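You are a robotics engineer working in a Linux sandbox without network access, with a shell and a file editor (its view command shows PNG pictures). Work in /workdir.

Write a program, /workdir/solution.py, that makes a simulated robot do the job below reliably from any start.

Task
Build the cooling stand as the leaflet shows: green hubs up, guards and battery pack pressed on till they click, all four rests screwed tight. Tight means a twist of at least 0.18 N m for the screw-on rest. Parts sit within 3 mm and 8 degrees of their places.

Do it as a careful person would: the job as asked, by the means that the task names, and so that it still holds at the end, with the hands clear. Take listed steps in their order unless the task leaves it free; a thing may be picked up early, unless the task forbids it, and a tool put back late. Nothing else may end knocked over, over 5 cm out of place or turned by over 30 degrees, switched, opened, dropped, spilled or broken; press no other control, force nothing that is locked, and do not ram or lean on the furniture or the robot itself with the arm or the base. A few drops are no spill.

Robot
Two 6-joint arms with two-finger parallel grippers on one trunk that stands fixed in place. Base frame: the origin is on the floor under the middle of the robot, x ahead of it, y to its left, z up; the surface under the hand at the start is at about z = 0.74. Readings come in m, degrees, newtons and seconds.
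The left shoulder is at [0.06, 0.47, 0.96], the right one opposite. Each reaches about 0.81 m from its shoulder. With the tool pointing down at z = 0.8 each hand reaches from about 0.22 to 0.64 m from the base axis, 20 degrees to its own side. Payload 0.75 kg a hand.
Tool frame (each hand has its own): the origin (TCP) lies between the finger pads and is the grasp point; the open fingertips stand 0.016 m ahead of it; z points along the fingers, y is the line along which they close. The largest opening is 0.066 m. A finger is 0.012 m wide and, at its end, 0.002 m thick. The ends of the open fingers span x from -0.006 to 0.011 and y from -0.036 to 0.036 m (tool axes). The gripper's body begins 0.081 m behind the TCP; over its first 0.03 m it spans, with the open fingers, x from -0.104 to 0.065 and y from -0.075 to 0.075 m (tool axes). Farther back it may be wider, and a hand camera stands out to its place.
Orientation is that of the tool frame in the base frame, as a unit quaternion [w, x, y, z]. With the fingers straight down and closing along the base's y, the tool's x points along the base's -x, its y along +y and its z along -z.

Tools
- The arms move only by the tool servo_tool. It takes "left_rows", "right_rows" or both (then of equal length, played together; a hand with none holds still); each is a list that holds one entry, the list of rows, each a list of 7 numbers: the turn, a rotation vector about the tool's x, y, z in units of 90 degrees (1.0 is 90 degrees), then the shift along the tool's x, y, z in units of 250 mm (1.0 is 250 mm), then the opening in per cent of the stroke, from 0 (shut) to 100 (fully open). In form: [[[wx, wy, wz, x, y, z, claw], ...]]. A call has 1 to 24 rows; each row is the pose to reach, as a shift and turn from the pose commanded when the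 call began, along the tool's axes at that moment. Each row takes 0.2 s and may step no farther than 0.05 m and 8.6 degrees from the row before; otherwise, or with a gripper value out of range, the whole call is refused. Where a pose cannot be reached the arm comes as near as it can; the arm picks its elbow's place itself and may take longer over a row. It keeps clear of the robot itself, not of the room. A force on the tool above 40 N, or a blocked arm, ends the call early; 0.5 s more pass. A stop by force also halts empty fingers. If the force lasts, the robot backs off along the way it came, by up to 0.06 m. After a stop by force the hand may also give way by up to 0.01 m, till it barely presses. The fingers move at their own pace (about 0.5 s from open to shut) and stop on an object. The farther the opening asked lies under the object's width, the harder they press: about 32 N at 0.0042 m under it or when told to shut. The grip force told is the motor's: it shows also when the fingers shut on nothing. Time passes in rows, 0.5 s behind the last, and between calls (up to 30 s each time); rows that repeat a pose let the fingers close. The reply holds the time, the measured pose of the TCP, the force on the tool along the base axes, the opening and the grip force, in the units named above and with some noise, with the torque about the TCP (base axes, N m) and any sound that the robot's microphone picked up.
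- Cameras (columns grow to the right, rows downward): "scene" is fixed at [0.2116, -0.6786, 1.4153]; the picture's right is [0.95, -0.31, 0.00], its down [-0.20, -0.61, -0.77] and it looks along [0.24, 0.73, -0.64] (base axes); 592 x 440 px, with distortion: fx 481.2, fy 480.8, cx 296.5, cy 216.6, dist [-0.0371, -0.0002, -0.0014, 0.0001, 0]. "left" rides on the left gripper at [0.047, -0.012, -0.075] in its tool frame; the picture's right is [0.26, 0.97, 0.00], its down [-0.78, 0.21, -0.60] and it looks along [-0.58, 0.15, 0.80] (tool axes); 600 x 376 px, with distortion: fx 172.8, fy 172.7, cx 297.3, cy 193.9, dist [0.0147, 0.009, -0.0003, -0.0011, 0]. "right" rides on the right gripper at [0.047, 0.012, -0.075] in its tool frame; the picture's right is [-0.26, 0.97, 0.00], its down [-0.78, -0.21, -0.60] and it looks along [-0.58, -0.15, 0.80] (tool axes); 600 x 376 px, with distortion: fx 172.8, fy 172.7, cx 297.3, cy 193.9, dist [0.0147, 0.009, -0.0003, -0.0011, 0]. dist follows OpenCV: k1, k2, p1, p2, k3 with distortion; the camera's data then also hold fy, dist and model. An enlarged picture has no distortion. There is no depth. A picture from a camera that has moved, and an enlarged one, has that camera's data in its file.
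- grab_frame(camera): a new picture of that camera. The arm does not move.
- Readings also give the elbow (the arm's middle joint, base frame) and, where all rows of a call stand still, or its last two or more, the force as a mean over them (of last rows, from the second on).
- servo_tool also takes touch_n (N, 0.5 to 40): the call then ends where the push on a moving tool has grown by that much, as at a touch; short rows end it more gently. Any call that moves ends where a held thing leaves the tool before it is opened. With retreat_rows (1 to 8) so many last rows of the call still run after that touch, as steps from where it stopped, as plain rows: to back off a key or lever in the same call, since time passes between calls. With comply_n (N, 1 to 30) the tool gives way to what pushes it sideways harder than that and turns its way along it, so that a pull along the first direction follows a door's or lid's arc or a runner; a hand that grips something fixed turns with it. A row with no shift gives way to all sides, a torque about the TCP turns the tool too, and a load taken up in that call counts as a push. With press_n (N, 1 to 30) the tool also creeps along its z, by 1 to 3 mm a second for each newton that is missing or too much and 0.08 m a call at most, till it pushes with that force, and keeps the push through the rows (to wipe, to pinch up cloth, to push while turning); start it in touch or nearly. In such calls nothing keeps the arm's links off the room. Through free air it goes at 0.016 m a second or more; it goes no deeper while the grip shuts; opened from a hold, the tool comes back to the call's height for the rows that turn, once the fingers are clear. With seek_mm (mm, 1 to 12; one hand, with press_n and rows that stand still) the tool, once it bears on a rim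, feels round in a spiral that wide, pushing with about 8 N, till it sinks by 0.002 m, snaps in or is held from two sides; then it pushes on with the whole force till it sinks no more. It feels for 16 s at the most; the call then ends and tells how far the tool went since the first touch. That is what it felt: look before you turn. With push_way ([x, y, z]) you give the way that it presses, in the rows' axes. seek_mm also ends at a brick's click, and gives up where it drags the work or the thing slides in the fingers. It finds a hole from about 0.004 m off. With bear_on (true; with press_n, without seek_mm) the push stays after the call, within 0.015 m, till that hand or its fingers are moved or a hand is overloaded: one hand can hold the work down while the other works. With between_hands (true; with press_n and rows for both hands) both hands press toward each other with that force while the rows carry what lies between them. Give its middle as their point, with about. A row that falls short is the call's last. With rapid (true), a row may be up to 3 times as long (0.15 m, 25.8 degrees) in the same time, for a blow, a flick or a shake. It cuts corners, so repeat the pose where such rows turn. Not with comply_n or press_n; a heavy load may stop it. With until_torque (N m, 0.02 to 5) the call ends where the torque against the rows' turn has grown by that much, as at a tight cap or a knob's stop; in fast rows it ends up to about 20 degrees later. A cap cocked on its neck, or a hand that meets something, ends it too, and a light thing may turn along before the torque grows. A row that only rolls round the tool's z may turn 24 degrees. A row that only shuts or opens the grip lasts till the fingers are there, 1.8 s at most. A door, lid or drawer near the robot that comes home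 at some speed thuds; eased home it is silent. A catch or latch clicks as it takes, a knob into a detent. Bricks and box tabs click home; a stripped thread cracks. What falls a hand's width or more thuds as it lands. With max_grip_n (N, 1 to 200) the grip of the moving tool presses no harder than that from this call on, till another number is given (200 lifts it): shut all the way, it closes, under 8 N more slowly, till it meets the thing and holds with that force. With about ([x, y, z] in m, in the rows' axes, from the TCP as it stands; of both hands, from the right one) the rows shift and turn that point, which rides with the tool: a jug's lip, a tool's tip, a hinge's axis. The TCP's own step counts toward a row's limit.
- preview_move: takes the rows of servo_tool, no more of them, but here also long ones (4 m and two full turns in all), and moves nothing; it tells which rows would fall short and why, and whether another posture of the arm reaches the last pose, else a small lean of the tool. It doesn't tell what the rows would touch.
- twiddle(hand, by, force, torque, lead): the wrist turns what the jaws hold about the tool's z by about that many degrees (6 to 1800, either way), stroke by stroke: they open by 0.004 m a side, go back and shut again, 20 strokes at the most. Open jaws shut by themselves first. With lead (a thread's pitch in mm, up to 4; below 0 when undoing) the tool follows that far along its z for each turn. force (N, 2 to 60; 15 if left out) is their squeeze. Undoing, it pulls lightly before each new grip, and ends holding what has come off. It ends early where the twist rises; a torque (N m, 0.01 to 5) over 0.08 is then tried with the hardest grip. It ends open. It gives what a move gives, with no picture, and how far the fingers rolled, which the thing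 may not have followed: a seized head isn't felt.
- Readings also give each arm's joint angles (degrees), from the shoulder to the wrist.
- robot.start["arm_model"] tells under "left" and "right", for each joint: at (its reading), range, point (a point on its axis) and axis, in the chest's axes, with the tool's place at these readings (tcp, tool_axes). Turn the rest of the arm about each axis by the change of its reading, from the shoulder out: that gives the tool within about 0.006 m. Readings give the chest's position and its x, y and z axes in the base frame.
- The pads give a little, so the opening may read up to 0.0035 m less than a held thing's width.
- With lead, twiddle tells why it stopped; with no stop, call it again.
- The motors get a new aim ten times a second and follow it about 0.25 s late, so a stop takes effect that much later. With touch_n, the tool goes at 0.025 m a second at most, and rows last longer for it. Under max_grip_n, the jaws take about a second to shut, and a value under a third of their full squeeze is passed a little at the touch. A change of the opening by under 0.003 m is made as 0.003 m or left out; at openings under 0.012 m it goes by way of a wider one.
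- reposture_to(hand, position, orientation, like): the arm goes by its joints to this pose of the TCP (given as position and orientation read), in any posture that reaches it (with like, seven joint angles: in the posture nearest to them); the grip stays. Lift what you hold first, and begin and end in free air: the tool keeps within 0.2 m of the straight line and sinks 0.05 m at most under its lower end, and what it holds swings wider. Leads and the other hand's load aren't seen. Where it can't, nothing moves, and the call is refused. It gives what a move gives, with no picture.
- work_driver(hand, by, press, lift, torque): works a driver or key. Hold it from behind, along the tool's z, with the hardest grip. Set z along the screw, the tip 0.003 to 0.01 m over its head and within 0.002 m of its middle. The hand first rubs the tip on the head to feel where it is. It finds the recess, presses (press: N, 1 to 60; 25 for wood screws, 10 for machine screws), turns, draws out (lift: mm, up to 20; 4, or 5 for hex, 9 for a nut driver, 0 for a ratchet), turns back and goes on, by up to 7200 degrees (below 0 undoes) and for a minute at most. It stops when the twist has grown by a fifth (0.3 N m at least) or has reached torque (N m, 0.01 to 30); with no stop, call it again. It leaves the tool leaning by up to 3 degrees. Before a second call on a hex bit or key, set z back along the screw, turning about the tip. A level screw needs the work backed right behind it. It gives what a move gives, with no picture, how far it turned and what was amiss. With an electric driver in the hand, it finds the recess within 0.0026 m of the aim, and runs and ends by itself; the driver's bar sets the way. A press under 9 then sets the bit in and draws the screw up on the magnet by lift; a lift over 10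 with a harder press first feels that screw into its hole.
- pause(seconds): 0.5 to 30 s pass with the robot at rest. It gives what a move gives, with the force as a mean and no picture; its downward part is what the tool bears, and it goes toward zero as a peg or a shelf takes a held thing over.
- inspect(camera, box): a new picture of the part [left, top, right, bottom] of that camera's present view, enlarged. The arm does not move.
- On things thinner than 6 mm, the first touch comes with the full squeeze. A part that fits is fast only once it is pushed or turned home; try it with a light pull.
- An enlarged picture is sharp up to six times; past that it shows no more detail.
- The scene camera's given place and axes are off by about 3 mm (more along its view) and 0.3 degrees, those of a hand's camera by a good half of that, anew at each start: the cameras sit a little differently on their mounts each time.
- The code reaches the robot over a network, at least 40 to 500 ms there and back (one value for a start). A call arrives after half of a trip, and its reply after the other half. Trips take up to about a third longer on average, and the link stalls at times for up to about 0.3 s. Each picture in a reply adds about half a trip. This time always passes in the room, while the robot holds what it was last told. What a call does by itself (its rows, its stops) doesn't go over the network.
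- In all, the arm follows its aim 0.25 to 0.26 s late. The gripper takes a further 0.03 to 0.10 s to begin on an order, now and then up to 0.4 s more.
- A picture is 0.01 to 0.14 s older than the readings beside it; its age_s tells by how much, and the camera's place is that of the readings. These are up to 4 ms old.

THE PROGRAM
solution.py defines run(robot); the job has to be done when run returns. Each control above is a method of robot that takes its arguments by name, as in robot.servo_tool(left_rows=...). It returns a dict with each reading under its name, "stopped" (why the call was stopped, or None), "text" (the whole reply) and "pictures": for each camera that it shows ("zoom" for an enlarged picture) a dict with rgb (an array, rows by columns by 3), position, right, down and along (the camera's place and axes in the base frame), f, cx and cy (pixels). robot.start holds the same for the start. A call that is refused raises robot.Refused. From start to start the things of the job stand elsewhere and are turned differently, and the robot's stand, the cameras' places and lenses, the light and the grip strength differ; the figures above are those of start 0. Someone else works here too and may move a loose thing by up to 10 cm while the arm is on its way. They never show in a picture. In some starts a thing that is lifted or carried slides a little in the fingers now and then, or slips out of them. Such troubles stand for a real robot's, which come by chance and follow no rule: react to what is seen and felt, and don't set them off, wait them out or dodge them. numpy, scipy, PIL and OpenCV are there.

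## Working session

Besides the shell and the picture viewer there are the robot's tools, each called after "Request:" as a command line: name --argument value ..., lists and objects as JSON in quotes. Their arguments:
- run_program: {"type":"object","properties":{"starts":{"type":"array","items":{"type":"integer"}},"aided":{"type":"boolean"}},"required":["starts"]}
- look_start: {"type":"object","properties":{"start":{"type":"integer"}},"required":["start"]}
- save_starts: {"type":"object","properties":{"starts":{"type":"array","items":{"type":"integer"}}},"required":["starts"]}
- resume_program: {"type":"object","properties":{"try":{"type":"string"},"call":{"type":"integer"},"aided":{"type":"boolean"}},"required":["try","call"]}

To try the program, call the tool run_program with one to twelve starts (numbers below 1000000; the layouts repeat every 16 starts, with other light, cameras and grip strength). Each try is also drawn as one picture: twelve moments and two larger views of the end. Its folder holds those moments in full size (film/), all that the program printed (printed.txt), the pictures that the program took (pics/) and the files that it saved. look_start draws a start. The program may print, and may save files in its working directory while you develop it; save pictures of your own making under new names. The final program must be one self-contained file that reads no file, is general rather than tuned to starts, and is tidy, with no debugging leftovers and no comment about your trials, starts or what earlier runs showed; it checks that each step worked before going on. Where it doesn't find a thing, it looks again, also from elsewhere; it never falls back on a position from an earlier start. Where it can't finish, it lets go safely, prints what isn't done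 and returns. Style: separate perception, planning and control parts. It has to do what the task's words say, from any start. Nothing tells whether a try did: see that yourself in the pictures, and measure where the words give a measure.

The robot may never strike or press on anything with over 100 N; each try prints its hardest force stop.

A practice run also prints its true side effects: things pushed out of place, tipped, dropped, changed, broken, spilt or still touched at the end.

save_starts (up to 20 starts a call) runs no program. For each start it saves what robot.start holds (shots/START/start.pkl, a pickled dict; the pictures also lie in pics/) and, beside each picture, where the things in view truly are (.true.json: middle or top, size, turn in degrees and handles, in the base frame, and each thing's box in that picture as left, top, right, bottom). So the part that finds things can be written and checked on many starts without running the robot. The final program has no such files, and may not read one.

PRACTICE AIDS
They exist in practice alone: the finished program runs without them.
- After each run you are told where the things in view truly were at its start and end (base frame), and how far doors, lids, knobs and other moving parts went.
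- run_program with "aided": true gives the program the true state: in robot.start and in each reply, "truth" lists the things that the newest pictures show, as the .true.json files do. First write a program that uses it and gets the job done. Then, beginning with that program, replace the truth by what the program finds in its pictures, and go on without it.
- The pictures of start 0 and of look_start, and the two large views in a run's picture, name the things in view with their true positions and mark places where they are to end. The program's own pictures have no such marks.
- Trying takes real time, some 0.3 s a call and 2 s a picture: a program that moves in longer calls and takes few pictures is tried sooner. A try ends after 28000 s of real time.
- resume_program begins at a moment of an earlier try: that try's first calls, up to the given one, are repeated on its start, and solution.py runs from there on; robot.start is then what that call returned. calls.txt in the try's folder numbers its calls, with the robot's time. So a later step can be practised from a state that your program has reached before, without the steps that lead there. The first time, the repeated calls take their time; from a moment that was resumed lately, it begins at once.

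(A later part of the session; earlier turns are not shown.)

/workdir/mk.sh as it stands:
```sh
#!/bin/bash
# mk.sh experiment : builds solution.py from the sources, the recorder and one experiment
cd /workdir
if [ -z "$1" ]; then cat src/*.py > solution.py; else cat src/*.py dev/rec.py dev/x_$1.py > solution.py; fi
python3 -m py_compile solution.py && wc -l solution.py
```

```bash
cd /workdir && cat src/b_shapes.py src/c_fit.py src/d_camera.py src/m_arm.py
```

```text
# ======================================================================================
# Shapes of the things
# ======================================================================================

# How the colour just inside an edge differs from that just outside, as weights of log(R, G, B).
ANY = (0.0, 0.0, 0.0)
BRIGHT = (0.33, 0.33, 0.33)
DARK = (-0.33, -0.33, -0.33)
GREEN = (-1.0, 2.0, -1.0)
NOT_GREEN = (1.0, -2.0, 1.0)
BLUE = (-1.0, 0.0, 1.0)
NOT_BLUE = (1.0, 0.0, -1.0)
YELLOW = (0.5, 0.5, -1.0)
ORANGE = (1.0, -0.6, -0.4)

# An edge is a table with one row for each of its points.
POINT, ALONG, OUTWARD, COLOUR, WEIGHT = slice(0, 3), slice(3, 6), slice(6, 9), slice(9, 12), 12


def edge(points, along, outward, colour, weight):
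    table = np.empty((len(points), 13))
    table[:, POINT], table[:, ALONG], table[:, OUTWARD] = points, along, outward
    table[:, COLOUR], table[:, WEIGHT] = colour, weight
    return table


def line(a, b, outward, colour, step=2 * MM, weight=1.0):
    a, b = np.asarray(a, float), np.asarray(b, float)
    count = max(2, round(np.linalg.norm(b - a) / step))
    shares = (np.arange(count)[:, None] + 0.5) / count
    return edge(a + shares * (b - a), unit(b - a), outward, colour, weight)


def circle(centre, radius, colour, count=32, weight=1.0):
    outward = compass(np.arange(count) * 360.0 / count + 5)
    return edge(centre + outward * radius, np.cross(Z, outward), outward, colour, weight)


def facing(table, eye, toward=True):
    """The rows of an edge whose outward side is turned toward the eye, or else away from it."""
    return table[(((eye - table[:, POINT]) * table[:, OUTWARD]).sum(axis=1) > 0) == toward]


def rectangle(x0, x1, y0, y1, z, colour, step=2 * MM, weight=1.0):
    corners = [(x0, y0, z), (x1, y0, z), (x1, y1, z), (x0, y1, z)]
    return np.vstack([line(corners[i], corners[(i + 1) % 4], out, colour, step, weight)
                      for i, out in enumerate((-Y, X, Y, -X))])


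def flanks(x, y, radius, bottom, top, eye, colour, step=2 * MM, weight=1.0):
    """The two outlines of an upright cylinder as the eye sees them."""
    to_eye = eye - (x, y, eye[2])
    half = np.degrees(np.arccos(min(1.0, radius / max(np.linalg.norm(to_eye), 1e-9))))
    sides = compass(heading(to_eye) + np.array([half, -half]))
    return np.vstack([line(out * radius + (x, y, bottom), out * radius + (x, y, top), out, colour,
                           step, weight) for out in sides])


def block_outline(half_x, half_y, height, eye, colour, weight=1.0):
    """Edges of a block under z = 0: its outline, and the rim of its top where a side shows."""
    def rim(z, tint, share):
        return rectangle(-half_x, half_x, -half_y, half_y, z, tint, 2.5 * MM, weight * share)
    return np.vstack([facing(rim(0, colour, 1.0), eye, False), facing(rim(0, ANY, 0.6), eye),
                      facing(rim(-height, colour, 0.6), eye)])


# The plate's frame: the origin in the middle of its top, x from the battery holder to the fans.
PLATE_HALF = np.array([75, 155]) * MM
PLATE_TOP = 16 * MM                      # over the board
BAYS = np.array([(24, 78, 0), (24, 0, 0), (24, -78, 0)]) * MM
BAY_RADIUS = 21 * MM
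PIN_OFFSETS = np.array([(-20, 20, 0), (20, -20, 0)]) * MM
PINS = np.array([bay + offset for bay in BAYS for offset in PIN_OFFSETS])
PIN_RADIUS, PIN_HEIGHT = 2 * MM, 29.5 * MM
STUDS = np.array([(56, 136, 0), (-56, 136, 0), (56, -136, 0), (-56, -136, 0)]) * MM
STUD_RADIUS, STUD_HEIGHT = 3 * MM, 48 * MM
HOLDER = np.array([-44, 0, 0]) * MM
HOLDER_HALF, HOLDER_WALL, HOLDER_HEIGHT = np.array([14.3, 30.8]) * MM, 2.5 * MM, 6 * MM


def plate_edges(eye):
    (hx, hy), (fx, fy) = PLATE_HALF, HOLDER_HALF
    ix, iy = HOLDER_HALF - HOLDER_WALL
    x = HOLDER[0]
    edges = [facing(rectangle(-hx, hx, -hy, hy, 0, NOT_GREEN, 5 * MM), eye, False),
             facing(rectangle(-hx, hx, -hy, hy, 0, BRIGHT, 5 * MM, 0.5), eye),
             facing(rectangle(x - fx, x + fx, -fy, fy, 0, DARK, 3 * MM), eye),
             facing(rectangle(x - fx, x + fx, -fy, fy, HOLDER_HEIGHT, ANY, 3 * MM, 0.6), eye, False),
             facing(rectangle(x - ix, x + ix, -iy, iy, 0, BRIGHT, 3 * MM), eye, False)]
    for bay in BAYS:
        edges += [facing(circle(bay, BAY_RADIUS, GREEN), eye),
                  facing(circle(bay, BAY_RADIUS, DARK), eye, False)]
    for x, y, _ in PINS:
        edges += [flanks(x, y, PIN_RADIUS, 2 * MM, PIN_HEIGHT - 3 * MM, eye, YELLOW),
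                  circle((x, y, PIN_HEIGHT), 1.1 * MM, BRIGHT, 6, 0.6)]
    for x, y, _ in STUDS:
        edges += [flanks(x, y, STUD_RADIUS, 2 * MM, STUD_HEIGHT - 2 * MM, eye, ANY, 3 * MM)]
    return np.vstack(edges)


# A part's frame: the origin in the middle of its top, z up.
SQUARE_HALF = 24.85 * MM
FILTER_HEIGHT, FAN_HEIGHT, GUARD_HEIGHT = 8.6 * MM, 15 * MM, 8.6 * MM
POST_RADIUS, POST_HEIGHT = 10.7 * MM, 38 * MM
REST_RADIUS, REST_HEIGHT = 15 * MM, 17 * MM
BATTERY_HALF, BATTERY_HEIGHT = np.array([11, 27.5]) * MM, 18 * MM


def corner_holes(weight=1.0):
    return np.vstack([circle((x, y, 0), 2.5 * MM, DARK, 10, weight)
                      for x, y in itertools.product((-20 * MM, 20 * MM), repeat=2)])


def filter_edges(eye):
    return np.vstack([block_outline(SQUARE_HALF, SQUARE_HALF, FILTER_HEIGHT, eye, BLUE),
                      corner_holes(), circle((0, 0, 0), 21.1 * MM, NOT_BLUE, 40)])


def fan_edges(eye):
    return np.vstack([block_outline(SQUARE_HALF, SQUARE_HALF, FAN_HEIGHT, eye, ANY),
                      corner_holes(), circle((0, 0, 0), 23.7 * MM, ANY, 32, 0.6),
                      circle((0, 0, 0), 8.4 * MM, GREEN, 32)])


def guard_edges(eye):
    rings = [facing(circle((0, 0, 0), r * MM, BRIGHT, 24, 0.6), eye, False) for r in (5.4, 10.2, 14.8, 19.4)]
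    return np.vstack([block_outline(SQUARE_HALF, SQUARE_HALF, GUARD_HEIGHT, eye, BRIGHT),
                      corner_holes(), circle((0, 0, 0), 23.4 * MM, DARK, 36), *rings])


@dataclass(frozen=True, eq=False)
class Shape:
    name: str
    edges: callable
    solids: tuple
    height: float
    width: float            # between the fingers
    period: float           # the least turn about z that leaves it the same; 0 if it is round


def slab(half_x, half_y, height):
    return (box((-half_x, -half_y, -height), (half_x, half_y, 0)),)


PLATE = Shape("plate", plate_edges,
              slab(*PLATE_HALF, 6 * MM)
              + tuple(drum(x, y, PIN_RADIUS, 0, PIN_HEIGHT - 2 * MM) for x, y, _ in PINS)
              + tuple(drum(x, y, STUD_RADIUS, 0, STUD_HEIGHT) for x, y, _ in STUDS),
              PLATE_TOP, 0, 360)
FILTER = Shape("filter", filter_edges, slab(SQUARE_HALF, SQUARE_HALF, FILTER_HEIGHT),
               FILTER_HEIGHT, 2 * SQUARE_HALF, 90)
FAN = Shape("fan", fan_edges, slab(SQUARE_HALF, SQUARE_HALF, FAN_HEIGHT), FAN_HEIGHT, 2 * SQUARE_HALF, 90)
GUARD = Shape("guard", guard_edges, slab(SQUARE_HALF, SQUARE_HALF, GUARD_HEIGHT),
              GUARD_HEIGHT, 2 * SQUARE_HALF, 90)


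# A finger in the tool's frame, with its inner face at y = 0.
FINGER = (Solid(np.array([(x, y, z) for x, thick, z in ((-1.5, 2, 16), (8.2, 2, 16), (21, 18, -37), (-14, 18, -37))
                          for y in (0, thick)]) * MM),
          Solid(np.array([(x, y, z) for y in (0, 25) for x, z in (
              (21, -37), (28.5, -47), (29, -55), (20, -72), (-18, -72), (-18, -55), (-14, -37))]) * MM))


def finger_solids(opening):
    sides = pose((0, opening / 2, 0)), pose((0, -opening / 2, 0), np.diag([1.0, -1.0, 1.0]))
    return [Solid(carry(side, part.corners), part.planes @ np.linalg.inv(side)) for side in sides for part in FINGER]


# ======================================================================================
# Perception: pictures, and fitting a shape's edges to them
# ======================================================================================

class View:
    """An undistorted picture, the pose of its camera, and the bodies that stand in the way."""

    def __init__(self, picture, camera=None, screens=()):
        self.rgb = cv2.GaussianBlur(picture["rgb"].astype(np.float32), (0, 0), 0.7)
        self.f = float(picture["f"])
        self.centre = np.array([picture["cx"], picture["cy"]], float)
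        self.size = np.array(self.rgb.shape[1::-1])
        self.camera = camera_pose(picture) if camera is None else camera
        self.screens = list(screens)          # in the camera's frame

    def pixels(self, points):
        """Pixels of points that are given in the camera's frame."""
        return self.centre + self.f * points[..., :2] / np.maximum(points[..., 2:], 1e-3)

    def project(self, points):
        return self.pixels(carry(inverse(self.camera), points))

    def ray(self, pixel):
        return unit(self.camera[:3, :3] @ np.append((pixel - self.centre) / self.f, 1.0))

    def on_level(self, pixel, z):
        ray = self.ray(pixel)
        return self.camera[:3, 3] + ray * (z - self.camera[2, 3]) / min(ray[2], -1e-3)

    def inside(self, pixels, margin=3):
        return ((pixels >= margin) & (pixels < self.size - margin)).all(axis=-1)

    def sample(self, pixels, image=None):
        pixels = np.asarray(pixels, np.float32)
        return cv2.remap(self.rgb if image is None else image, pixels[..., 0], pixels[..., 1],
                         cv2.INTER_LINEAR, borderMode=cv2.BORDER_REPLICATE)

    def shows(self, points, others=()):
        """Which points (base frame) are in the picture and hidden neither by a screen nor by others."""
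        to_camera = inverse(self.camera)
        points = carry(to_camera, points)
        seen = self.inside(self.pixels(points)) & (points[:, 2] > 0.02)
        for solid in self.screens:
            seen &= ~solid.hides(points, 0.6 * MM)
        for solid in others:
            seen &= ~solid.at(to_camera).hides(points, 0.8 * MM)
        return seen

    def visible_edges(self, shape, place, others=()):
        """The rows of a shape's edge table that should show if it lies at the given place."""
        in_camera = inverse(self.camera) @ place
        table = shape.edges(inverse(in_camera)[:3, 3])
        table = table[self.shows(carry(place, table[:, POINT]), others)]
        points = carry(in_camera, table[:, POINT])
        seen = np.ones(len(table), bool)
        for solid in shape.solids:
            seen &= ~solid.at(in_camera).hides(points, -0.7 * MM)
        return table[seen]

    def trace(self, table, in_camera):
        """Pixels and outward normals of an edge table at one pose, or at a stack of poses."""
        rotation = np.swapaxes(in_camera[..., :3, :3], -1, -2)
        points = table[:, POINT] @ rotation + in_camera[..., None, :3, 3]
        pixels = self.pixels(points)
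        along = unit(self.pixels(points + 0.1 * MM * table[:, ALONG] @ rotation) - pixels)
        outward = self.pixels(points + 0.1 * MM * table[:, OUTWARD] @ rotation) - pixels
        normals = along[..., ::-1] * [1, -1]
        return pixels, normals * np.where((normals * outward).sum(axis=-1, keepdims=True) < 0, -1, 1)


def camera_pose(picture):
    axes = np.array([picture["right"], picture["down"], picture["along"]], float).T
    u, _, vt = np.linalg.svd(axes)
    return pose(picture["position"], u @ vt)


def logs(rgb):
    return np.log(rgb + 12.0)


def contrast(inner, outer, colour):
    """How well the step between two log colours agrees with the expected one: 0 to 1."""
    step = inner - outer
    expected = np.abs(colour).sum(axis=-1) > 0
    amount = np.where(expected, (step * colour).sum(axis=-1), 0.45 * np.linalg.norm(step, axis=-1))
    return np.clip((amount - 0.03) / 0.15, 0.0, 1.0)


def edge_candidates(view, pixels, normals, colour, reach, keep=4):
    """Offsets along each normal at which the picture has an edge, and how well each suits."""
    side = 3
    steps = np.arange(-reach - side, reach + side + 1)
    track = pixels[:, None] + steps[:, None] * normals[:, None]
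    along = normals[:, None, ::-1] * [1, -1]
    profile = sum(view.sample(track + k * along) for k in (-1, 0, 1)) / 3
    slope = np.linalg.norm(profile[:, 2:] - profile[:, :-2], axis=2)
    before, here, after = (slope[:, side - 1 + k:slope.shape[1] - side + 1 + k] for k in (-1, 0, 1))
    tone = logs(profile)
    suits = contrast(tone[:, :-2 * side], tone[:, 2 * side:], colour[:, None])
    suits *= (here >= before) & (here > after) & (here > 2.5)
    offsets = steps[side:-side] + 0.5 * (before - after) / np.minimum(before - 2 * here + after, -1e-6)
    rank = suits * here ** 0.5
    best = np.argsort(-rank, axis=1)[:, :keep]
    rank = np.take_along_axis(rank, best, 1)
    suits = np.take_along_axis(suits, best, 1) * (0.4 + 0.6 * rank / np.maximum(rank[:, :1], 1e-6))
    return np.take_along_axis(np.clip(offsets, -reach - 1, reach + 1), best, 1), suits


@dataclass
class Fit:
    place: np.ndarray       # pose in the base frame
    score: float = 0.0      # share of the expected edges that were found
    count: float = 0.0      # edge points that were expected
    spread: np.ndarray = field(default_factory=lambda: np.full(6, np.inf))


def fit_shape(view, shape, guess, leeway, reach=8, others=(), pivot=(0, 0, 0), start=None):
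    """Move a shape till its edges lie on those of the picture.

    leeway tells how far the guess may be off: three lengths and three angles along the shape's
    own axes, the turns taken about the pivot. start, if given, is where the search begins.
    """
    pivot = np.asarray(pivot, float)
    scale = np.r_[leeway[:3], np.radians(leeway[3:])]
    to_camera = inverse(view.camera)
    place = guess if start is None else start
    for span in sorted({reach, max(3, reach // 2), 3}, reverse=True):
        table = view.visible_edges(shape, place, others)
        if len(table) < 12:
            return Fit(place)
        pixels, normals = view.trace(table, to_camera @ place)
        offsets, suits = edge_candidates(view, pixels, normals, table[:, COLOUR], span)
        for width in np.geomspace(span * 0.7, max(0.8, span * 0.2), 5):
            in_camera = to_camera @ place
            points = carry(in_camera, table[:, POINT])
            misses = offsets - ((view.pixels(points) - pixels) * normals).sum(axis=1)[:, None]
            belief = suits * np.exp(-0.5 * (misses / width) ** 2)
            pick = belief.argmax(axis=1)[:, None]
            miss = np.take_along_axis(misses, pick, 1)[:, 0]
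            weight = np.take_along_axis(belief, pick, 1)[:, 0] * table[:, WEIGHT]
            pull = np.c_[normals, -(normals * points[:, :2]).sum(axis=1) / points[:, 2]]
            pull = (pull * view.f / points[:, 2:]) @ in_camera[:3, :3]
            jacobian = np.c_[pull, np.cross(table[:, POINT] - pivot, pull)] * scale
            drift = inverse(guess) @ place
            drift = np.r_[carry(drift, pivot) - pivot, np.radians(spin_of(drift))] / scale
            trust = weight / (1.0 + width) ** 2
            normal = jacobian.T @ (jacobian * trust[:, None]) + np.eye(6)
            step = np.linalg.solve(normal, jacobian.T @ (trust * miss) - drift) * scale
            place = place @ pose(step[:3]) @ turn(np.degrees(step[3:]), pivot)
    found = (suits * np.exp(-0.5 * (misses / 1.3) ** 2)).max(axis=1)
    spread = np.sqrt(np.diag(np.linalg.inv(normal))) * np.asarray(leeway)
    return Fit(place, float(found @ table[:, WEIGHT] / table[:, WEIGHT].sum()), table[:, WEIGHT].sum(), spread)


def edge_scores(view, table, places, blur):
    """How well the edge table lies on the picture at each of many places, to within blur pixels."""
    tone = logs(cv2.GaussianBlur(view.rgb, (0, 0), blur * 0.5))
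    pixels, normals = view.trace(table, inverse(view.camera) @ places)
    inner, outer = (view.sample(pixels + k * blur * normals, tone) for k in (-1, 1))
    return (contrast(inner * 0.6, outer * 0.6, table[:, COLOUR]) * view.inside(pixels)) @ table[:, WEIGHT]


def search_shape(view, shape, guess, leeway, others=(), pivot=(0, 0, 0), radius=40):
    """Like fit_shape, for a guess that may be up to radius pixels off in the picture."""
    table = view.visible_edges(shape, guess, others)
    if len(table) < 12:
        return Fit(guess)
    table = table[::max(1, len(table) // 150)]
    blur = max(3.0, radius / 10)
    shifts = np.arange(-radius, radius + 1, blur) / view.f
    middle = carry(guess, table[:, POINT].mean(axis=0))
    eye, axes = view.camera[:3, 3], view.camera[:3, :3]
    places = np.tile(guess, (len(shifts) ** 2, 1, 1))
    places[:, :3, 3] += np.array(list(itertools.product(shifts, shifts))) @ axes[:, :2].T * (
        (middle - eye) @ axes[:, 2])
    scores = edge_scores(view, table, places, blur)
    fits = []
    for _ in range(3):
        best = scores.argmax()
        fits.append(fit_shape(view, shape, guess, leeway, int(3 * blur), others, pivot, places[best]))
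        apart = np.linalg.norm(places[:, :3, 3] - places[best, :3, 3], axis=1)
        scores[apart < 2.5 * blur / view.f * np.linalg.norm(middle - eye)] = -1
    return max(fits, key=lambda fit: fit.score)


class HandCamera:
    """The camera on a gripper. Its views are placed by the arm's true pose and its own true mount."""

    def __init__(self, robot, arm):
        self.robot, self.arm = robot, arm
        picture = robot.start["pictures"][arm.side]
        self.lens = View(picture)
        self.mount = inverse(arm.tool) @ self.lens.camera

    def look(self, points=None, margin=0.0):
        """A picture of the whole field, or enlarged to just show the points with a margin round them."""
        low, high = np.zeros(2), self.lens.size.astype(float)
        if points is not None:
            points = carry(inverse(self.arm.tool @ self.mount), points)
            pixels, border = self.lens.pixels(points), self.lens.f * margin / np.maximum(points[:, 2:], 0.03)
            corners = np.clip([(pixels - border).min(axis=0), (pixels + border).max(axis=0)], low, high)
            half = np.clip((np.ptp(corners, axis=0) / high).max(), 1 / 6, 1) * high / 2
            middle = np.clip(corners.mean(axis=0), half, high - half)
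            low, high = middle - half, middle + half
        reply = self.robot.inspect(camera=self.arm.side, box=[int(round(v)) for v in (*low, *high)])
        self.arm.read(reply)
        screens = [solid.at(inverse(self.mount)) for solid in finger_solids(self.arm.opening)]
        return View(reply["pictures"]["zoom"], self.arm.tool @ self.mount, screens)


# ======================================================================================
# Control: one arm
# ======================================================================================

class Arm:
    """Drives one arm by its joints, making up for their softness and friction.

    A soft joint comes to rest short of its aim, by its friction and load over its stiffness, so
    each row leads the wanted angle by that much. The robot doesn't tell the pose it was last
    commanded, from which the rows count; it is estimated from the readings.
    """

    STIFFNESS = np.array([45, 135, 150, 25, 50, 10]) * np.pi / 180          # N m for a degree
    SAG = np.array([0, 0.11, 0.11, 0.35, 0.35, 0])                          # degrees for a N m of weight
    DRAG = np.array([0.15, 0.15, 0.38, 0.2, 0.27, 0.15])                    # degrees
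    LIFT_DRAG, SINK_DRAG = 0.12, 0.042                                      # the shoulder's, for a N m
    TORQUE_NOISE = np.array([0.3, 0.3, 0.2, 0.03, 0.04, 0.03])              # N m
    JITTER = np.array([0.06, 0.17, 0.3, 0.15, 0.3, 0.13])                   # degrees, of the motors' aims
    STROKE = 0.0665
    TRUST = 0.15
    ROWS = 20

    def __init__(self, robot, side):
        self.robot, self.side = robot, side
        self.linkage = Linkage(robot.start, side)
        self.offsets = np.zeros(6)             # true joint angles less the read ones
        self.claw = 100.0
        self.read(robot.start)
        self.aim = self.q + self.lead(self.q, np.zeros(6))

    def read(self, reply):
        def value(name):
            return np.asarray(reply[f"{self.side}_{name}"], float)
        self.reply = reply
        self.read_tool = pose(value("position"), Rotation.from_quat(np.roll(value("orientation"), -1)).as_matrix())
        # The joints and the pose are both rounded; together they tell the angles more finely.
        mirror = -1 if self.side == "left" else 1
        q = np.delete(value("joint angles"), 2) * [mirror, 1, 1, mirror, 1, mirror]
        points, axes, tool = self.linkage.joints(q)
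        miss = np.r_[(self.read_tool[:3, 3] - tool[:3, 3]) / (2.5 * MM), spin_of(self.read_tool @ inverse(tool))]
        jacobian = self.linkage.jacobian(q) * np.repeat([np.radians(1) / (2.5 * MM), 1], 3)[:, None]
        self.q = q + np.linalg.solve(jacobian.T @ jacobian + np.eye(6), jacobian.T @ miss)
        self.force, self.torque = value("wrist_force"), value("torque")
        self.strain = -np.c_[np.cross(axes, points[3] - points), axes] @ np.r_[self.force, self.torque]
        self.opening = float(value("opening"))

    @property
    def tool(self):
        """Where the tool truly is."""
        return self.linkage.tool(self.q + self.offsets)

    def lead(self, q, way):
        """How far ahead of its angle each joint's aim must lie, when it moves that way (-1 to 1)."""
        weight = self.linkage.weight(q)
        drag = self.DRAG.copy()
        drag[1] += abs(weight[1]) * (self.LIFT_DRAG if way[1] < 0 else self.SINK_DRAG)
        return drag * way - self.SAG * weight

    def estimate_aim(self, moved, trust, free):
        """Bring the commanded pose in line with the readings."""
        implied = self.q + self.lead(self.q, np.zeros(6)) + self.strain / self.STIFFNESS
        doubt = (self.TORQUE_NOISE / self.STIFFNESS) ** 2
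        if free:
            way = np.sign(moved) * (np.abs(moved) > 2 * self.JITTER)
            by_drag = self.q + self.lead(self.q, way)
            drag_doubt = np.where(way == 0, self.lead(self.q, np.ones(6)) - self.lead(self.q, -np.ones(6)),
                                  0.5 * self.DRAG + 0.1) ** 2 / 4
            implied = (implied * drag_doubt + by_drag * doubt) / (doubt + drag_doubt)
        self.aim = self.aim + (implied - self.aim) * trust

    def play(self, aims, free=True, **options):
        """Send joint aims as rows. Tells why the robot stopped early, if it did."""
        for first in range(0, len(aims), self.ROWS):
            chunk = aims[first:first + self.ROWS]
            origin = inverse(self.linkage.tool(self.aim))
            steps = [origin @ self.linkage.tool(aim) for aim in chunk]
            rows = [np.r_[spin_of(step) / 90, step[:3, 3] / 0.25, self.claw].tolist() for step in steps]
            before = self.q
            self.read(self.robot.servo_tool(**{f"{self.side}_rows": [rows]}, **options))
            self.aim = chunk[-1]
            if self.reply["stopped"]:
                self.estimate_aim(None, 1.0, False)
                return self.reply["stopped"]
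            self.estimate_aim(self.q - before, self.TRUST, free)
        return None

    def follow(self, path, speed, **options):
        """Go through true joint angles, easing in and out; speed is the TCP's, in m for a row."""
        knots = np.vstack([self.q, np.asarray(path) - self.offsets])
        lengths = [max(distance, angle * 0.006, np.abs(b - a).max() * 0.003, 1e-9) for a, b in zip(knots, knots[1:])
                   for distance, angle in [gap(self.linkage.tool(a), self.linkage.tool(b))]]
        marks = np.r_[0, np.cumsum(lengths)]
        count = int(np.ceil(1.5 * marks[-1] / speed)) + 1
        shares = np.linspace(0, 1, count + 1)
        along = marks[-1] * shares ** 2 * (3 - 2 * shares)
        wanted = np.array([np.interp(along, marks, column) for column in knots.T]).T
        segments = np.clip(np.searchsorted(marks, along[1:]) - 1, 0, len(lengths) - 1)
        ways = np.clip(np.diff(knots, axis=0)[segments] / (0.3 * self.DRAG), -1, 1)
        return self.play([q + self.lead(q, way) for q, way in zip(wanted[1:], ways)], **options)

    def go(self, tool, speed=0.035, **options):
        """Go to a true tool pose along a straight line."""
        start = self.tool
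        distance, angle = gap(start, tool)
        count = int(max(distance / 0.02, angle / 8)) + 1
        return self.follow([self.linkage.angles(blend(start, tool, (i + 1) / count)) for i in range(count)],
                           speed, **options)
```

```bash
cd /workdir && cat dev/load.py dev/rec.py dev/x_survey.py dev/x_glide.py dev/e1.py; cat tools_truth.py
```

```text
import glob,os,sys,json,pickle
SRC=os.path.join(os.path.dirname(os.path.abspath(__file__)),'..','src')
for _f in sorted(glob.glob(SRC+'/[a-y]_*.py')): exec(compile(open(_f).read(),_f,'exec'))
np.set_printoptions(precision=2,suppress=True,linewidth=200)
def loadpic(path):
    p=json.load(open(path.replace('.png','.json'))); p['rgb']=cv2.imread(path)[:,:,::-1].copy(); return p
def draw(view,items,scale=1,gamma=.7):
    im=(255*(view.rgb[:,:,::-1]/255)**gamma).astype(np.uint8); im=cv2.resize(im,None,fx=scale,fy=scale,interpolation=cv2.INTER_CUBIC)
    for it in items:
        shape,place=it[:2]; others=it[2] if len(it)>2 else ()
        t=view.visible_edges(shape,place,others)
        if len(t)==0: continue
        px,n=view.trace(t,inverse(view.camera)@place)
        off,su=edge_candidates(view,px,n,t[:,COLOUR],3); ok=(su*np.exp(-.5*(off/1.3)**2)).max(1)>.3
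        for p,o in zip(px,ok): cv2.circle(im,tuple((((p+.5)*scale-.5)*16).astype(int)),16,(0,255,255) if o else (0,0,255),-1,cv2.LINE_AA,4)
    return im
def grid(ims,n):
    h=max(i.shape[0] for i in ims);w=max(i.shape[1] for i in ims)
    ims=[cv2.copyMakeBorder(i,0,h-i.shape[0],0,w-i.shape[1],cv2.BORDER_CONSTANT) for i in ims]
    while len(ims)%n: ims=ims+[np.zeros_like(ims[0])]
    return np.vstack([np.hstack(ims[i:i+n]) for i in range(0,len(ims),n)])
def label(im,t):
    cv2.putText(im,t,(4,14),0,.45,(0,0,0),3);cv2.putText(im,t,(4,14),0,.45,(255,255,255),1); return im
def toolpose(r,sd):
    q=r[sd+'_orientation']; return pose(r[sd+'_position'],Rotation.from_quat([*q[1:],q[0]]).as_matrix())
def truthpose(t):
    if t['name']=='stand plate': return pose([*t['centre'][:2],0.768],spin([0,0,t['yaw']+90]))
    return pose([*t['centre'][:2],t['foot_top_z'][1]],spin([0,0,t['yaw']]))
def handview(e):
    sd=e['side']; T=toolpose(e['r'],sd); C=camera_pose(e['pic']); M=inverse(C)@T
    return View(e['pic'],C,[s.at(M) for s in finger_solids(e['r'][sd+'_opening'])]),T
def bundle(make,P,obs,iters=4,fixed=(),prior=1.0,verbose=True):
    """make(P)->Shape ; obs: list of [view,place,others]; refines P (mm) and places"""
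    from scipy.spatial import cKDTree
    names=[k for k in P if k not in fixed]
    for it in range(iters):
        sh=make(P); shs=[make({**P,k:P[k]+.01}) for k in names]
        A=np.eye(len(names))/prior**2*.01; b=np.zeros(len(names)); tot=[];sc=[]
        for o in obs:
            v,pl,oth=o; f=fit_shape(v,sh,pl,[.01]*3+[5]*3,5,oth); o[1]=pl=f.place; sc.append(f.score)
            t=v.visible_edges(sh,pl,oth)
            if len(t)<12: continue
            ic=inverse(v.camera)@pl; px,n=v.trace(t,ic); off,su=edge_candidates(v,px,n,t[:,COLOUR],5)
            be=su*np.exp(-.5*(off/(2.5 if it<iters-2 else 1.3))**2); k=be.argmax(1); r=off[np.arange(len(k)),k]; w=be.max(1)*t[:,WEIGHT]
            eye=inverse(ic)[:3,3]; Js=[]
            for s2 in shs:
                t2=s2.edges(eye); d,i=cKDTree(np.c_[t2[:,POINT],t2[:,OUTWARD]*.01]).query(np.c_[t[:,POINT],t[:,OUTWARD]*.01])
                Js.append(((v.pixels(carry(ic,t2[i,POINT]))-px)*n).sum(1)/.01*(d<1e-4))
            Js=np.array(Js).T
            Jp=np.array([((v.pixels(carry(ic@(pose(np.eye(3)[j]*1e-5) if j<3 else turn(np.eye(3)[j-3]*.01)),t[:,POINT]))-px)*n).sum(1)/.01 for j in range(6)]).T
            H=np.linalg.inv(Jp.T@(Jp*w[:,None])+np.eye(6)*.01); G=Js.T@(Jp*w[:,None])
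            A+=Js.T@(Js*w[:,None])-G@H@G.T; b+=Js.T@(w*r)-G@H@(Jp.T@(w*r)); tot.append((w@r**2)/w.sum())
        d=np.linalg.solve(A,b)
        for k,x in zip(names,d): P[k]+=x
        if verbose: print('rms %.3f score %.3f'%(np.sqrt(np.mean(tot)),np.mean(sc)))
    sd=np.sqrt(np.diag(np.linalg.inv(A)))
    print(', '.join('%s %.2f(%.2f)'%(k,P[k],s) for k,s in zip(names,sd)))


# ---- development harness ----
import pickle, time, traceback
np.set_printoptions(precision=2, suppress=True, linewidth=220)
LOG = []
def note(kind, **kw):
    LOG.append(dict(kind=kind, **kw))
def dump():
    pickle.dump(LOG, open('log.pkl', 'wb'))
class Recorder:
    def __init__(s, robot):
        s.robot = robot; s.start = robot.start; s.Refused = robot.Refused; s.n = 0; s.last = robot.start
    def __getattr__(s, name):
        def call(**kw):
            r = getattr(s.robot, name)(**kw); s.n += 1; s.last = r
            note('call', n=s.n, name=name, kw=kw, r={k: v for k, v in r.items() if k not in ('pictures', 'arm_model')},
                 pic={k: v for k, v in r['pictures']['zoom'].items() if k != 'rgb'} if 'zoom' in r.get('pictures', {}) else None)
            return r
        return call
def run(robot):
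    r = Recorder(robot)
    note('start', r={k: v for k, v in robot.start.items() if k != 'pictures'})
    try:
        experiment(r)
    except Exception:
        traceback.print_exc()
        print(traceback.format_exc()[-1500:])
    finally:
        dump()
DOWN=np.diag([-1.,1,-1])
def experiment(robot):
    arms={s:Arm(robot,s) for s in('left','right')}; eyes={s:HandCamera(robot,a) for s,a in arms.items()}
    t0=robot.start['truth']; things={}
    pl=[t for t in t0 if t['name']=='stand plate'][0]; P=np.r_[pl['centre'][:2],.768]
    def snap(sd,tag,pts=None,margin=0,**kw):
        v=eyes[sd].look(pts,margin); note('view',side=sd,tag=tag,n=robot.n,q=arms[sd].q,opening=arms[sd].opening,mount=eyes[sd].mount,**kw)
        for t in robot.last.get('truth',[]): things[(t['name'],tuple(np.round(t['centre'],2)))]=t
    def move(sd,T): arms[sd].follow([arms[sd].linkage.angles(T)],.04)
    def park(sd): move(sd,pose((.27,.5 if sd=='left' else -.5,1.0),DOWN))
    park('right'); park('left')
    for sd,sg,st in (('left',1,[(.36,.52),(.56,.5),(.52,.24),(.36,.15)]),('right',-1,[(.36,-.32),(.54,-.26),(.37,-.04)])):
        for x,y in st:
            move(sd,pose((x,y,.95),DOWN)); snap(sd,'survey')
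        rad=unit((P-arms[sd].linkage.shoulder)*[1,1,0]); hd=heading(rad)
        for dist,h,yaw,lean,side in ((.13,.17,0,10,0),(.12,.10,40,10,0),(.12,.10,-40,10,0),(.07,.11,0,30,0),(.12,.12,0,15,25),(.12,.12,0,15,-25),(.17,.09,0,0,0)):
            R=spin(Z*hd)@spin(X*side)@spin(-Y*lean)@spin(Z*yaw)@DOWN; p=P-rad*dist+Z*h
            while arms[sd].linkage.angles(pose(p,R))[2]<40: p=p-rad*.005
            move(sd,pose(p,R)); snap(sd,'calib',P+np.array([(a*.075,b*.155,0) for a in(1,-1) for b in(1,-1)]),.01)
        for t in [t for t in things.values() if t['name']!='stand plate' and (t['centre'][1]>.1)==(sd=='left')]:
            c=np.array(t['centre']); rad=unit((c-arms[sd].linkage.shoulder)*[1,1,0]); hd=heading(rad)
            for lean in range(0,45,5):
                R=spin(Z*hd)@spin(-Y*lean)@spin(Z*(wrap(t['yaw']-hd,90) if t['size'][0]>.04 else 0))@DOWN; T=pose(c+Z*.075,R)
                if arms[sd].linkage.angles(T)[2]>40: break
            else: continue
            arms[sd].follow([arms[sd].linkage.angles(pose(Z*.03)@arms[sd].tool),arms[sd].linkage.angles(T)],.04); snap(sd,'hover',c[None],.05,thing=t)
        arms[sd].follow([arms[sd].linkage.angles(pose(Z*.03)@arms[sd].tool)],.04); park(sd)
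    note('things',things=list(things.values()))
DOWN=np.diag([-1.,1,-1])
def experiment(robot):
    rng=np.random.default_rng(1)
    for side,sg in (('left',1),('right',-1)):
        a=Arm(robot,side)
        for trust in (.12,.3,.6):
          for b,base in enumerate((pose((.40,.25*sg,.83),DOWN),pose((.50,.13*sg,.83),DOWN),pose((.54,.03*sg,.84),spin([0,-35,0])@DOWN))):
            off=np.r_[rng.normal(0,2*MM,2),0]
            for i,h in enumerate((35,18,10,5,2,2,-4,-25,30)):
                if i==1: base=pose(off)@base
                T=pose(Z*h*MM)@base
                if trust==.12 or i in (0,1,7,8): a.TRUST=.12 if trust==.12 else .3; a.go(T,.035 if i in(0,8) else .006)
                else: a.TRUST=trust; a.nudge(T[:3,3]-a.tool[:3,3])
                note('res',side=side,trust=trust,b=b,i=i,err=np.r_[(a.tool[:3,3]-T[:3,3])/MM,spin_of(a.tool@inverse(T))],dq=a.q-a.linkage.angles(T),t=a.reply['clock'])
        a.go(pose((.3,.5*sg,.97),DOWN))
from load import *
import kin0
from scipy.optimize import least_squares
O=pickle.load(open('plateobs.pkl','rb'))
def fkp(sd,q): p,R=kin0.fk(sd,q); return pose(p,R)
def grav(sd,q):
    # lever arms of the masses about each joint
    s=1 if sd=='left' else -1
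    A=kin0.Rz(-s*q[0]); sh=np.array([.06,.47*s,.96]); el=sh+A@kin0.Ry(q[1])@[.06,0,.3]; F=A@kin0.Ry(q[1]+q[2]); w=el+F@[0,0,.3]
    F2=F@kin0.Rz(-s*q[3]); T=F2@kin0.Ry(q[4]); h=w+T[:,2]*.1
    ms=[((sh+el)/2*1,.8),((el+w)/2,.75),(h,.9)]
    def tq(o,a,ms): return sum(m*np.cross(p-o,[0,0,-9.8])@a for p,m in ms)
    return np.array([0,tq(sh,A[:,1],ms),tq(el,A[:,1],ms[1:]),tq(w,-s*F[:,2],ms[2:]),tq(w,F2[:,1],ms[2:]),0])
for run in ('007_start0','007_start1','007_start2'):
  for sd in('left','right'):
    obs=[(m,pl,cam) for m,pl,cam in O if m[0]==run and m[2]==sd]
    qs=[kin0.ik(sd,m[4][:3,3],m[4][:3,:3]) for m,_,_ in obs]; gs=[grav(sd,q) for q in qs]
    for name,sig in (('off',[3]*6+[1e-3]*6+[1e-4]*3),('off+mount',[3]*6+[2,2,2,.25,.25,.25]+[1e-4]*3),('off+mount+sag',[3]*6+[2,2,2,.25,.25,.25]+[.3,.3,1])):
      sig=np.array(sig+[.5,.5,.3,.5])
      def res(x,raw=False):
        out=[]
        for (m,pl,cam),q,g in zip(obs,qs,gs):
            T=m[4]; Tt=fkp(sd,q+x[:6]+g*np.array([0,x[12],x[13],x[14],x[14],0]))
            Ct=Tt@inverse(T)@cam@pose(x[6:9]*MM,spin(x[9:12]))
            Pe=Ct@inverse(cam)@pl; P=m[3]@pose(x[15:18]*MM,spin([0,0,x[18]]))
            E=Pe@inverse(P); c=Tt[:3,3]
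            out.append(np.r_[(carry(E,c)-c)/MM,spin_of(E)])
        out=np.array(out)
        return out if raw else np.r_[(out/[1,1,1,.3,.3,.3]).ravel(),x/sig]
      r=least_squares(res,np.zeros(19),loss='soft_l1')
      print(run,sd,name,'rms',np.sqrt((res(r.x,1)**2).mean(0)),'off',r.x[:6],'mount',r.x[6:12],'sag',r.x[12:15])
    if sd=='left' and run=='007_start1': print(np.c_[res(r.x,1),qs])
import json,glob,pickle,numpy as np
for s in range(16):
    th={}
    for f in glob.glob(f'shots/{s}/pics/*.true.json'):
        for t in json.load(open(f))['things']:
            th[(t['name'],tuple(t['centre']))]=t
    st=pickle.load(open(f'shots/{s}/start.pkl','rb'))
    print('START',s,len(th), 'L',st['left_position'],'R',st['right_position'], 'chest',st['chest position'], st['chest axes'][0])
    for c,p in st['pictures'].items():
        print('  cam',c,p['rgb'].shape,np.round(p['position'],3),round(p['f']),p.get('dist'),p.get('model'))
    line=''
    for k in sorted(th):
        t=th[k]
        line+=f" {t['name'].split()[-1]}({t['centre'][0]:.3f},{t['centre'][1]:.3f},{t['centre'][2]:.3f}|{t['yaw']:.0f}"+(f"|T{t['tilt']}" if t['tilt'] else '')+')'
    print(line)
```

```bash
cd /workdir && sed -i '/self.arm.read(reply)/d' src/d_camera.py && sed -i '/        traceback.print_exc()/d; s/\[-1500:\]/[-900:]/' dev/rec.py && ls runs | tail -8 && python3 - <<'E'
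import pickle,glob
f=sorted(glob.glob('runs/015*/log.pkl'))[0]
L=pickle.load(open(f,'rb'))
for e in L:
    if e['kind']=='call' and e['name']=='inspect':
        print({k:(v if k!='truth' else len(v)) for k,v in e['r'].items()}); print(e['pic'])
E
./mk.sh survey
```

```text
015_start0
015_start1
015_start13
015_start15
015_start4
015_start7
015_start8
015_start9
{'stopped': None, 'text': '1.03 times; it has an f, cx and cy of its own', '1.03 times; it has an f, cx and cy of its own': '', 'truth': 16}
{'position': array([0.3135, 0.5092, 1.0244]), 'right': array([-0.2549,  0.967 , -0.0014]), 'down': array([0.7744, 0.205 , 0.5985]), 'along': array([ 0.5791,  0.1515, -0.801 ]), 'f': 177.8, 'cx': 296.9, 'cy': 193.5, 'age_s': 0.015}
725 solution.py
```

Request:
run_program --starts '[1]' --aided true

```text
start 1: the program ran to its end; ended at 137 s after 78 calls; force stops 0; side effects: none; picture: runs/016_start1/film.png
truly, at the start (base frame, m): stand plate middle [0.525, 0.05, 0.784], turned -90.0 degrees; dust filter middle [0.578, 0.314, 0.756], turned 148.0 degrees; quiet case fan middle [0.371, 0.346, 0.759], turned -10.0 degrees; dust filter middle [0.38, 0.05, 0.756], turned -90.0 degrees; quiet case fan middle [0.495, 0.279, 0.759], turned -69.0 degrees; dust filter middle [0.38, -0.045, 0.756], turned -90.0 degrees; quiet case fan middle [0.572, 0.454, 0.758], turned -180.0 degrees; spacer post middle [0.676, -0.257, 0.759], turned 96.0 degrees; spacer post middle [0.52, -0.254, 0.771], turned 101.0 degrees; spacer post middle [0.457, -0.193, 0.771], turned 124.0 degrees; spacer post middle [0.381, -0.265, 0.771], turned -28.0 degrees; finger guard middle [0.36, 0.419, 0.756], turned -84.0 degrees; finger guard middle [0.473, 0.365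, 0.756], turned -12.0 degrees; finger guard middle [0.353, 0.498, 0.744], turned 21.0 degrees; screw-on rest middle [0.361, -0.124, 0.76], turned -100.0 degrees; screw-on rest middle [0.519, -0.164, 0.76], turned -40.0 degrees
truly, at the end (base frame, m): stand plate middle [0.525, 0.05, 0.784], turned -90.0 degrees; dust filter middle [0.578, 0.314, 0.756], turned 148.0 degrees; quiet case fan middle [0.371, 0.346, 0.759], turned -10.0 degrees; dust filter middle [0.38, 0.05, 0.756], turned -90.0 degrees; quiet case fan middle [0.495, 0.279, 0.759], turned -69.0 degrees; dust filter middle [0.38, -0.045, 0.756], turned -90.0 degrees; quiet case fan middle [0.572, 0.454, 0.758], turned -180.0 degrees; spacer post middle [0.676, -0.257, 0.759], turned 96.0 degrees; spacer post middle [0.52, -0.254, 0.771], turned 101.0 degrees; spacer post middle [0.457, -0.193, 0.771], turned 124.0 degrees; spacer post middle [0.381, -0.265, 0.771], turned -28.0 degrees; finger guard middle [0.36, 0.419, 0.756], turned -84.0 degrees; finger guard middle [0.473, 0.365, 0.756], turned -12.0 degrees; finger guard middle [0.353, 0.498, 0.744], turned 21.0 degrees; screw-on rest middle [0.361, -0.124, 0.76], turned -100.0 degrees; screw-on rest middle [0.519, -0.164, 0.76], turned -40.0 degrees
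```

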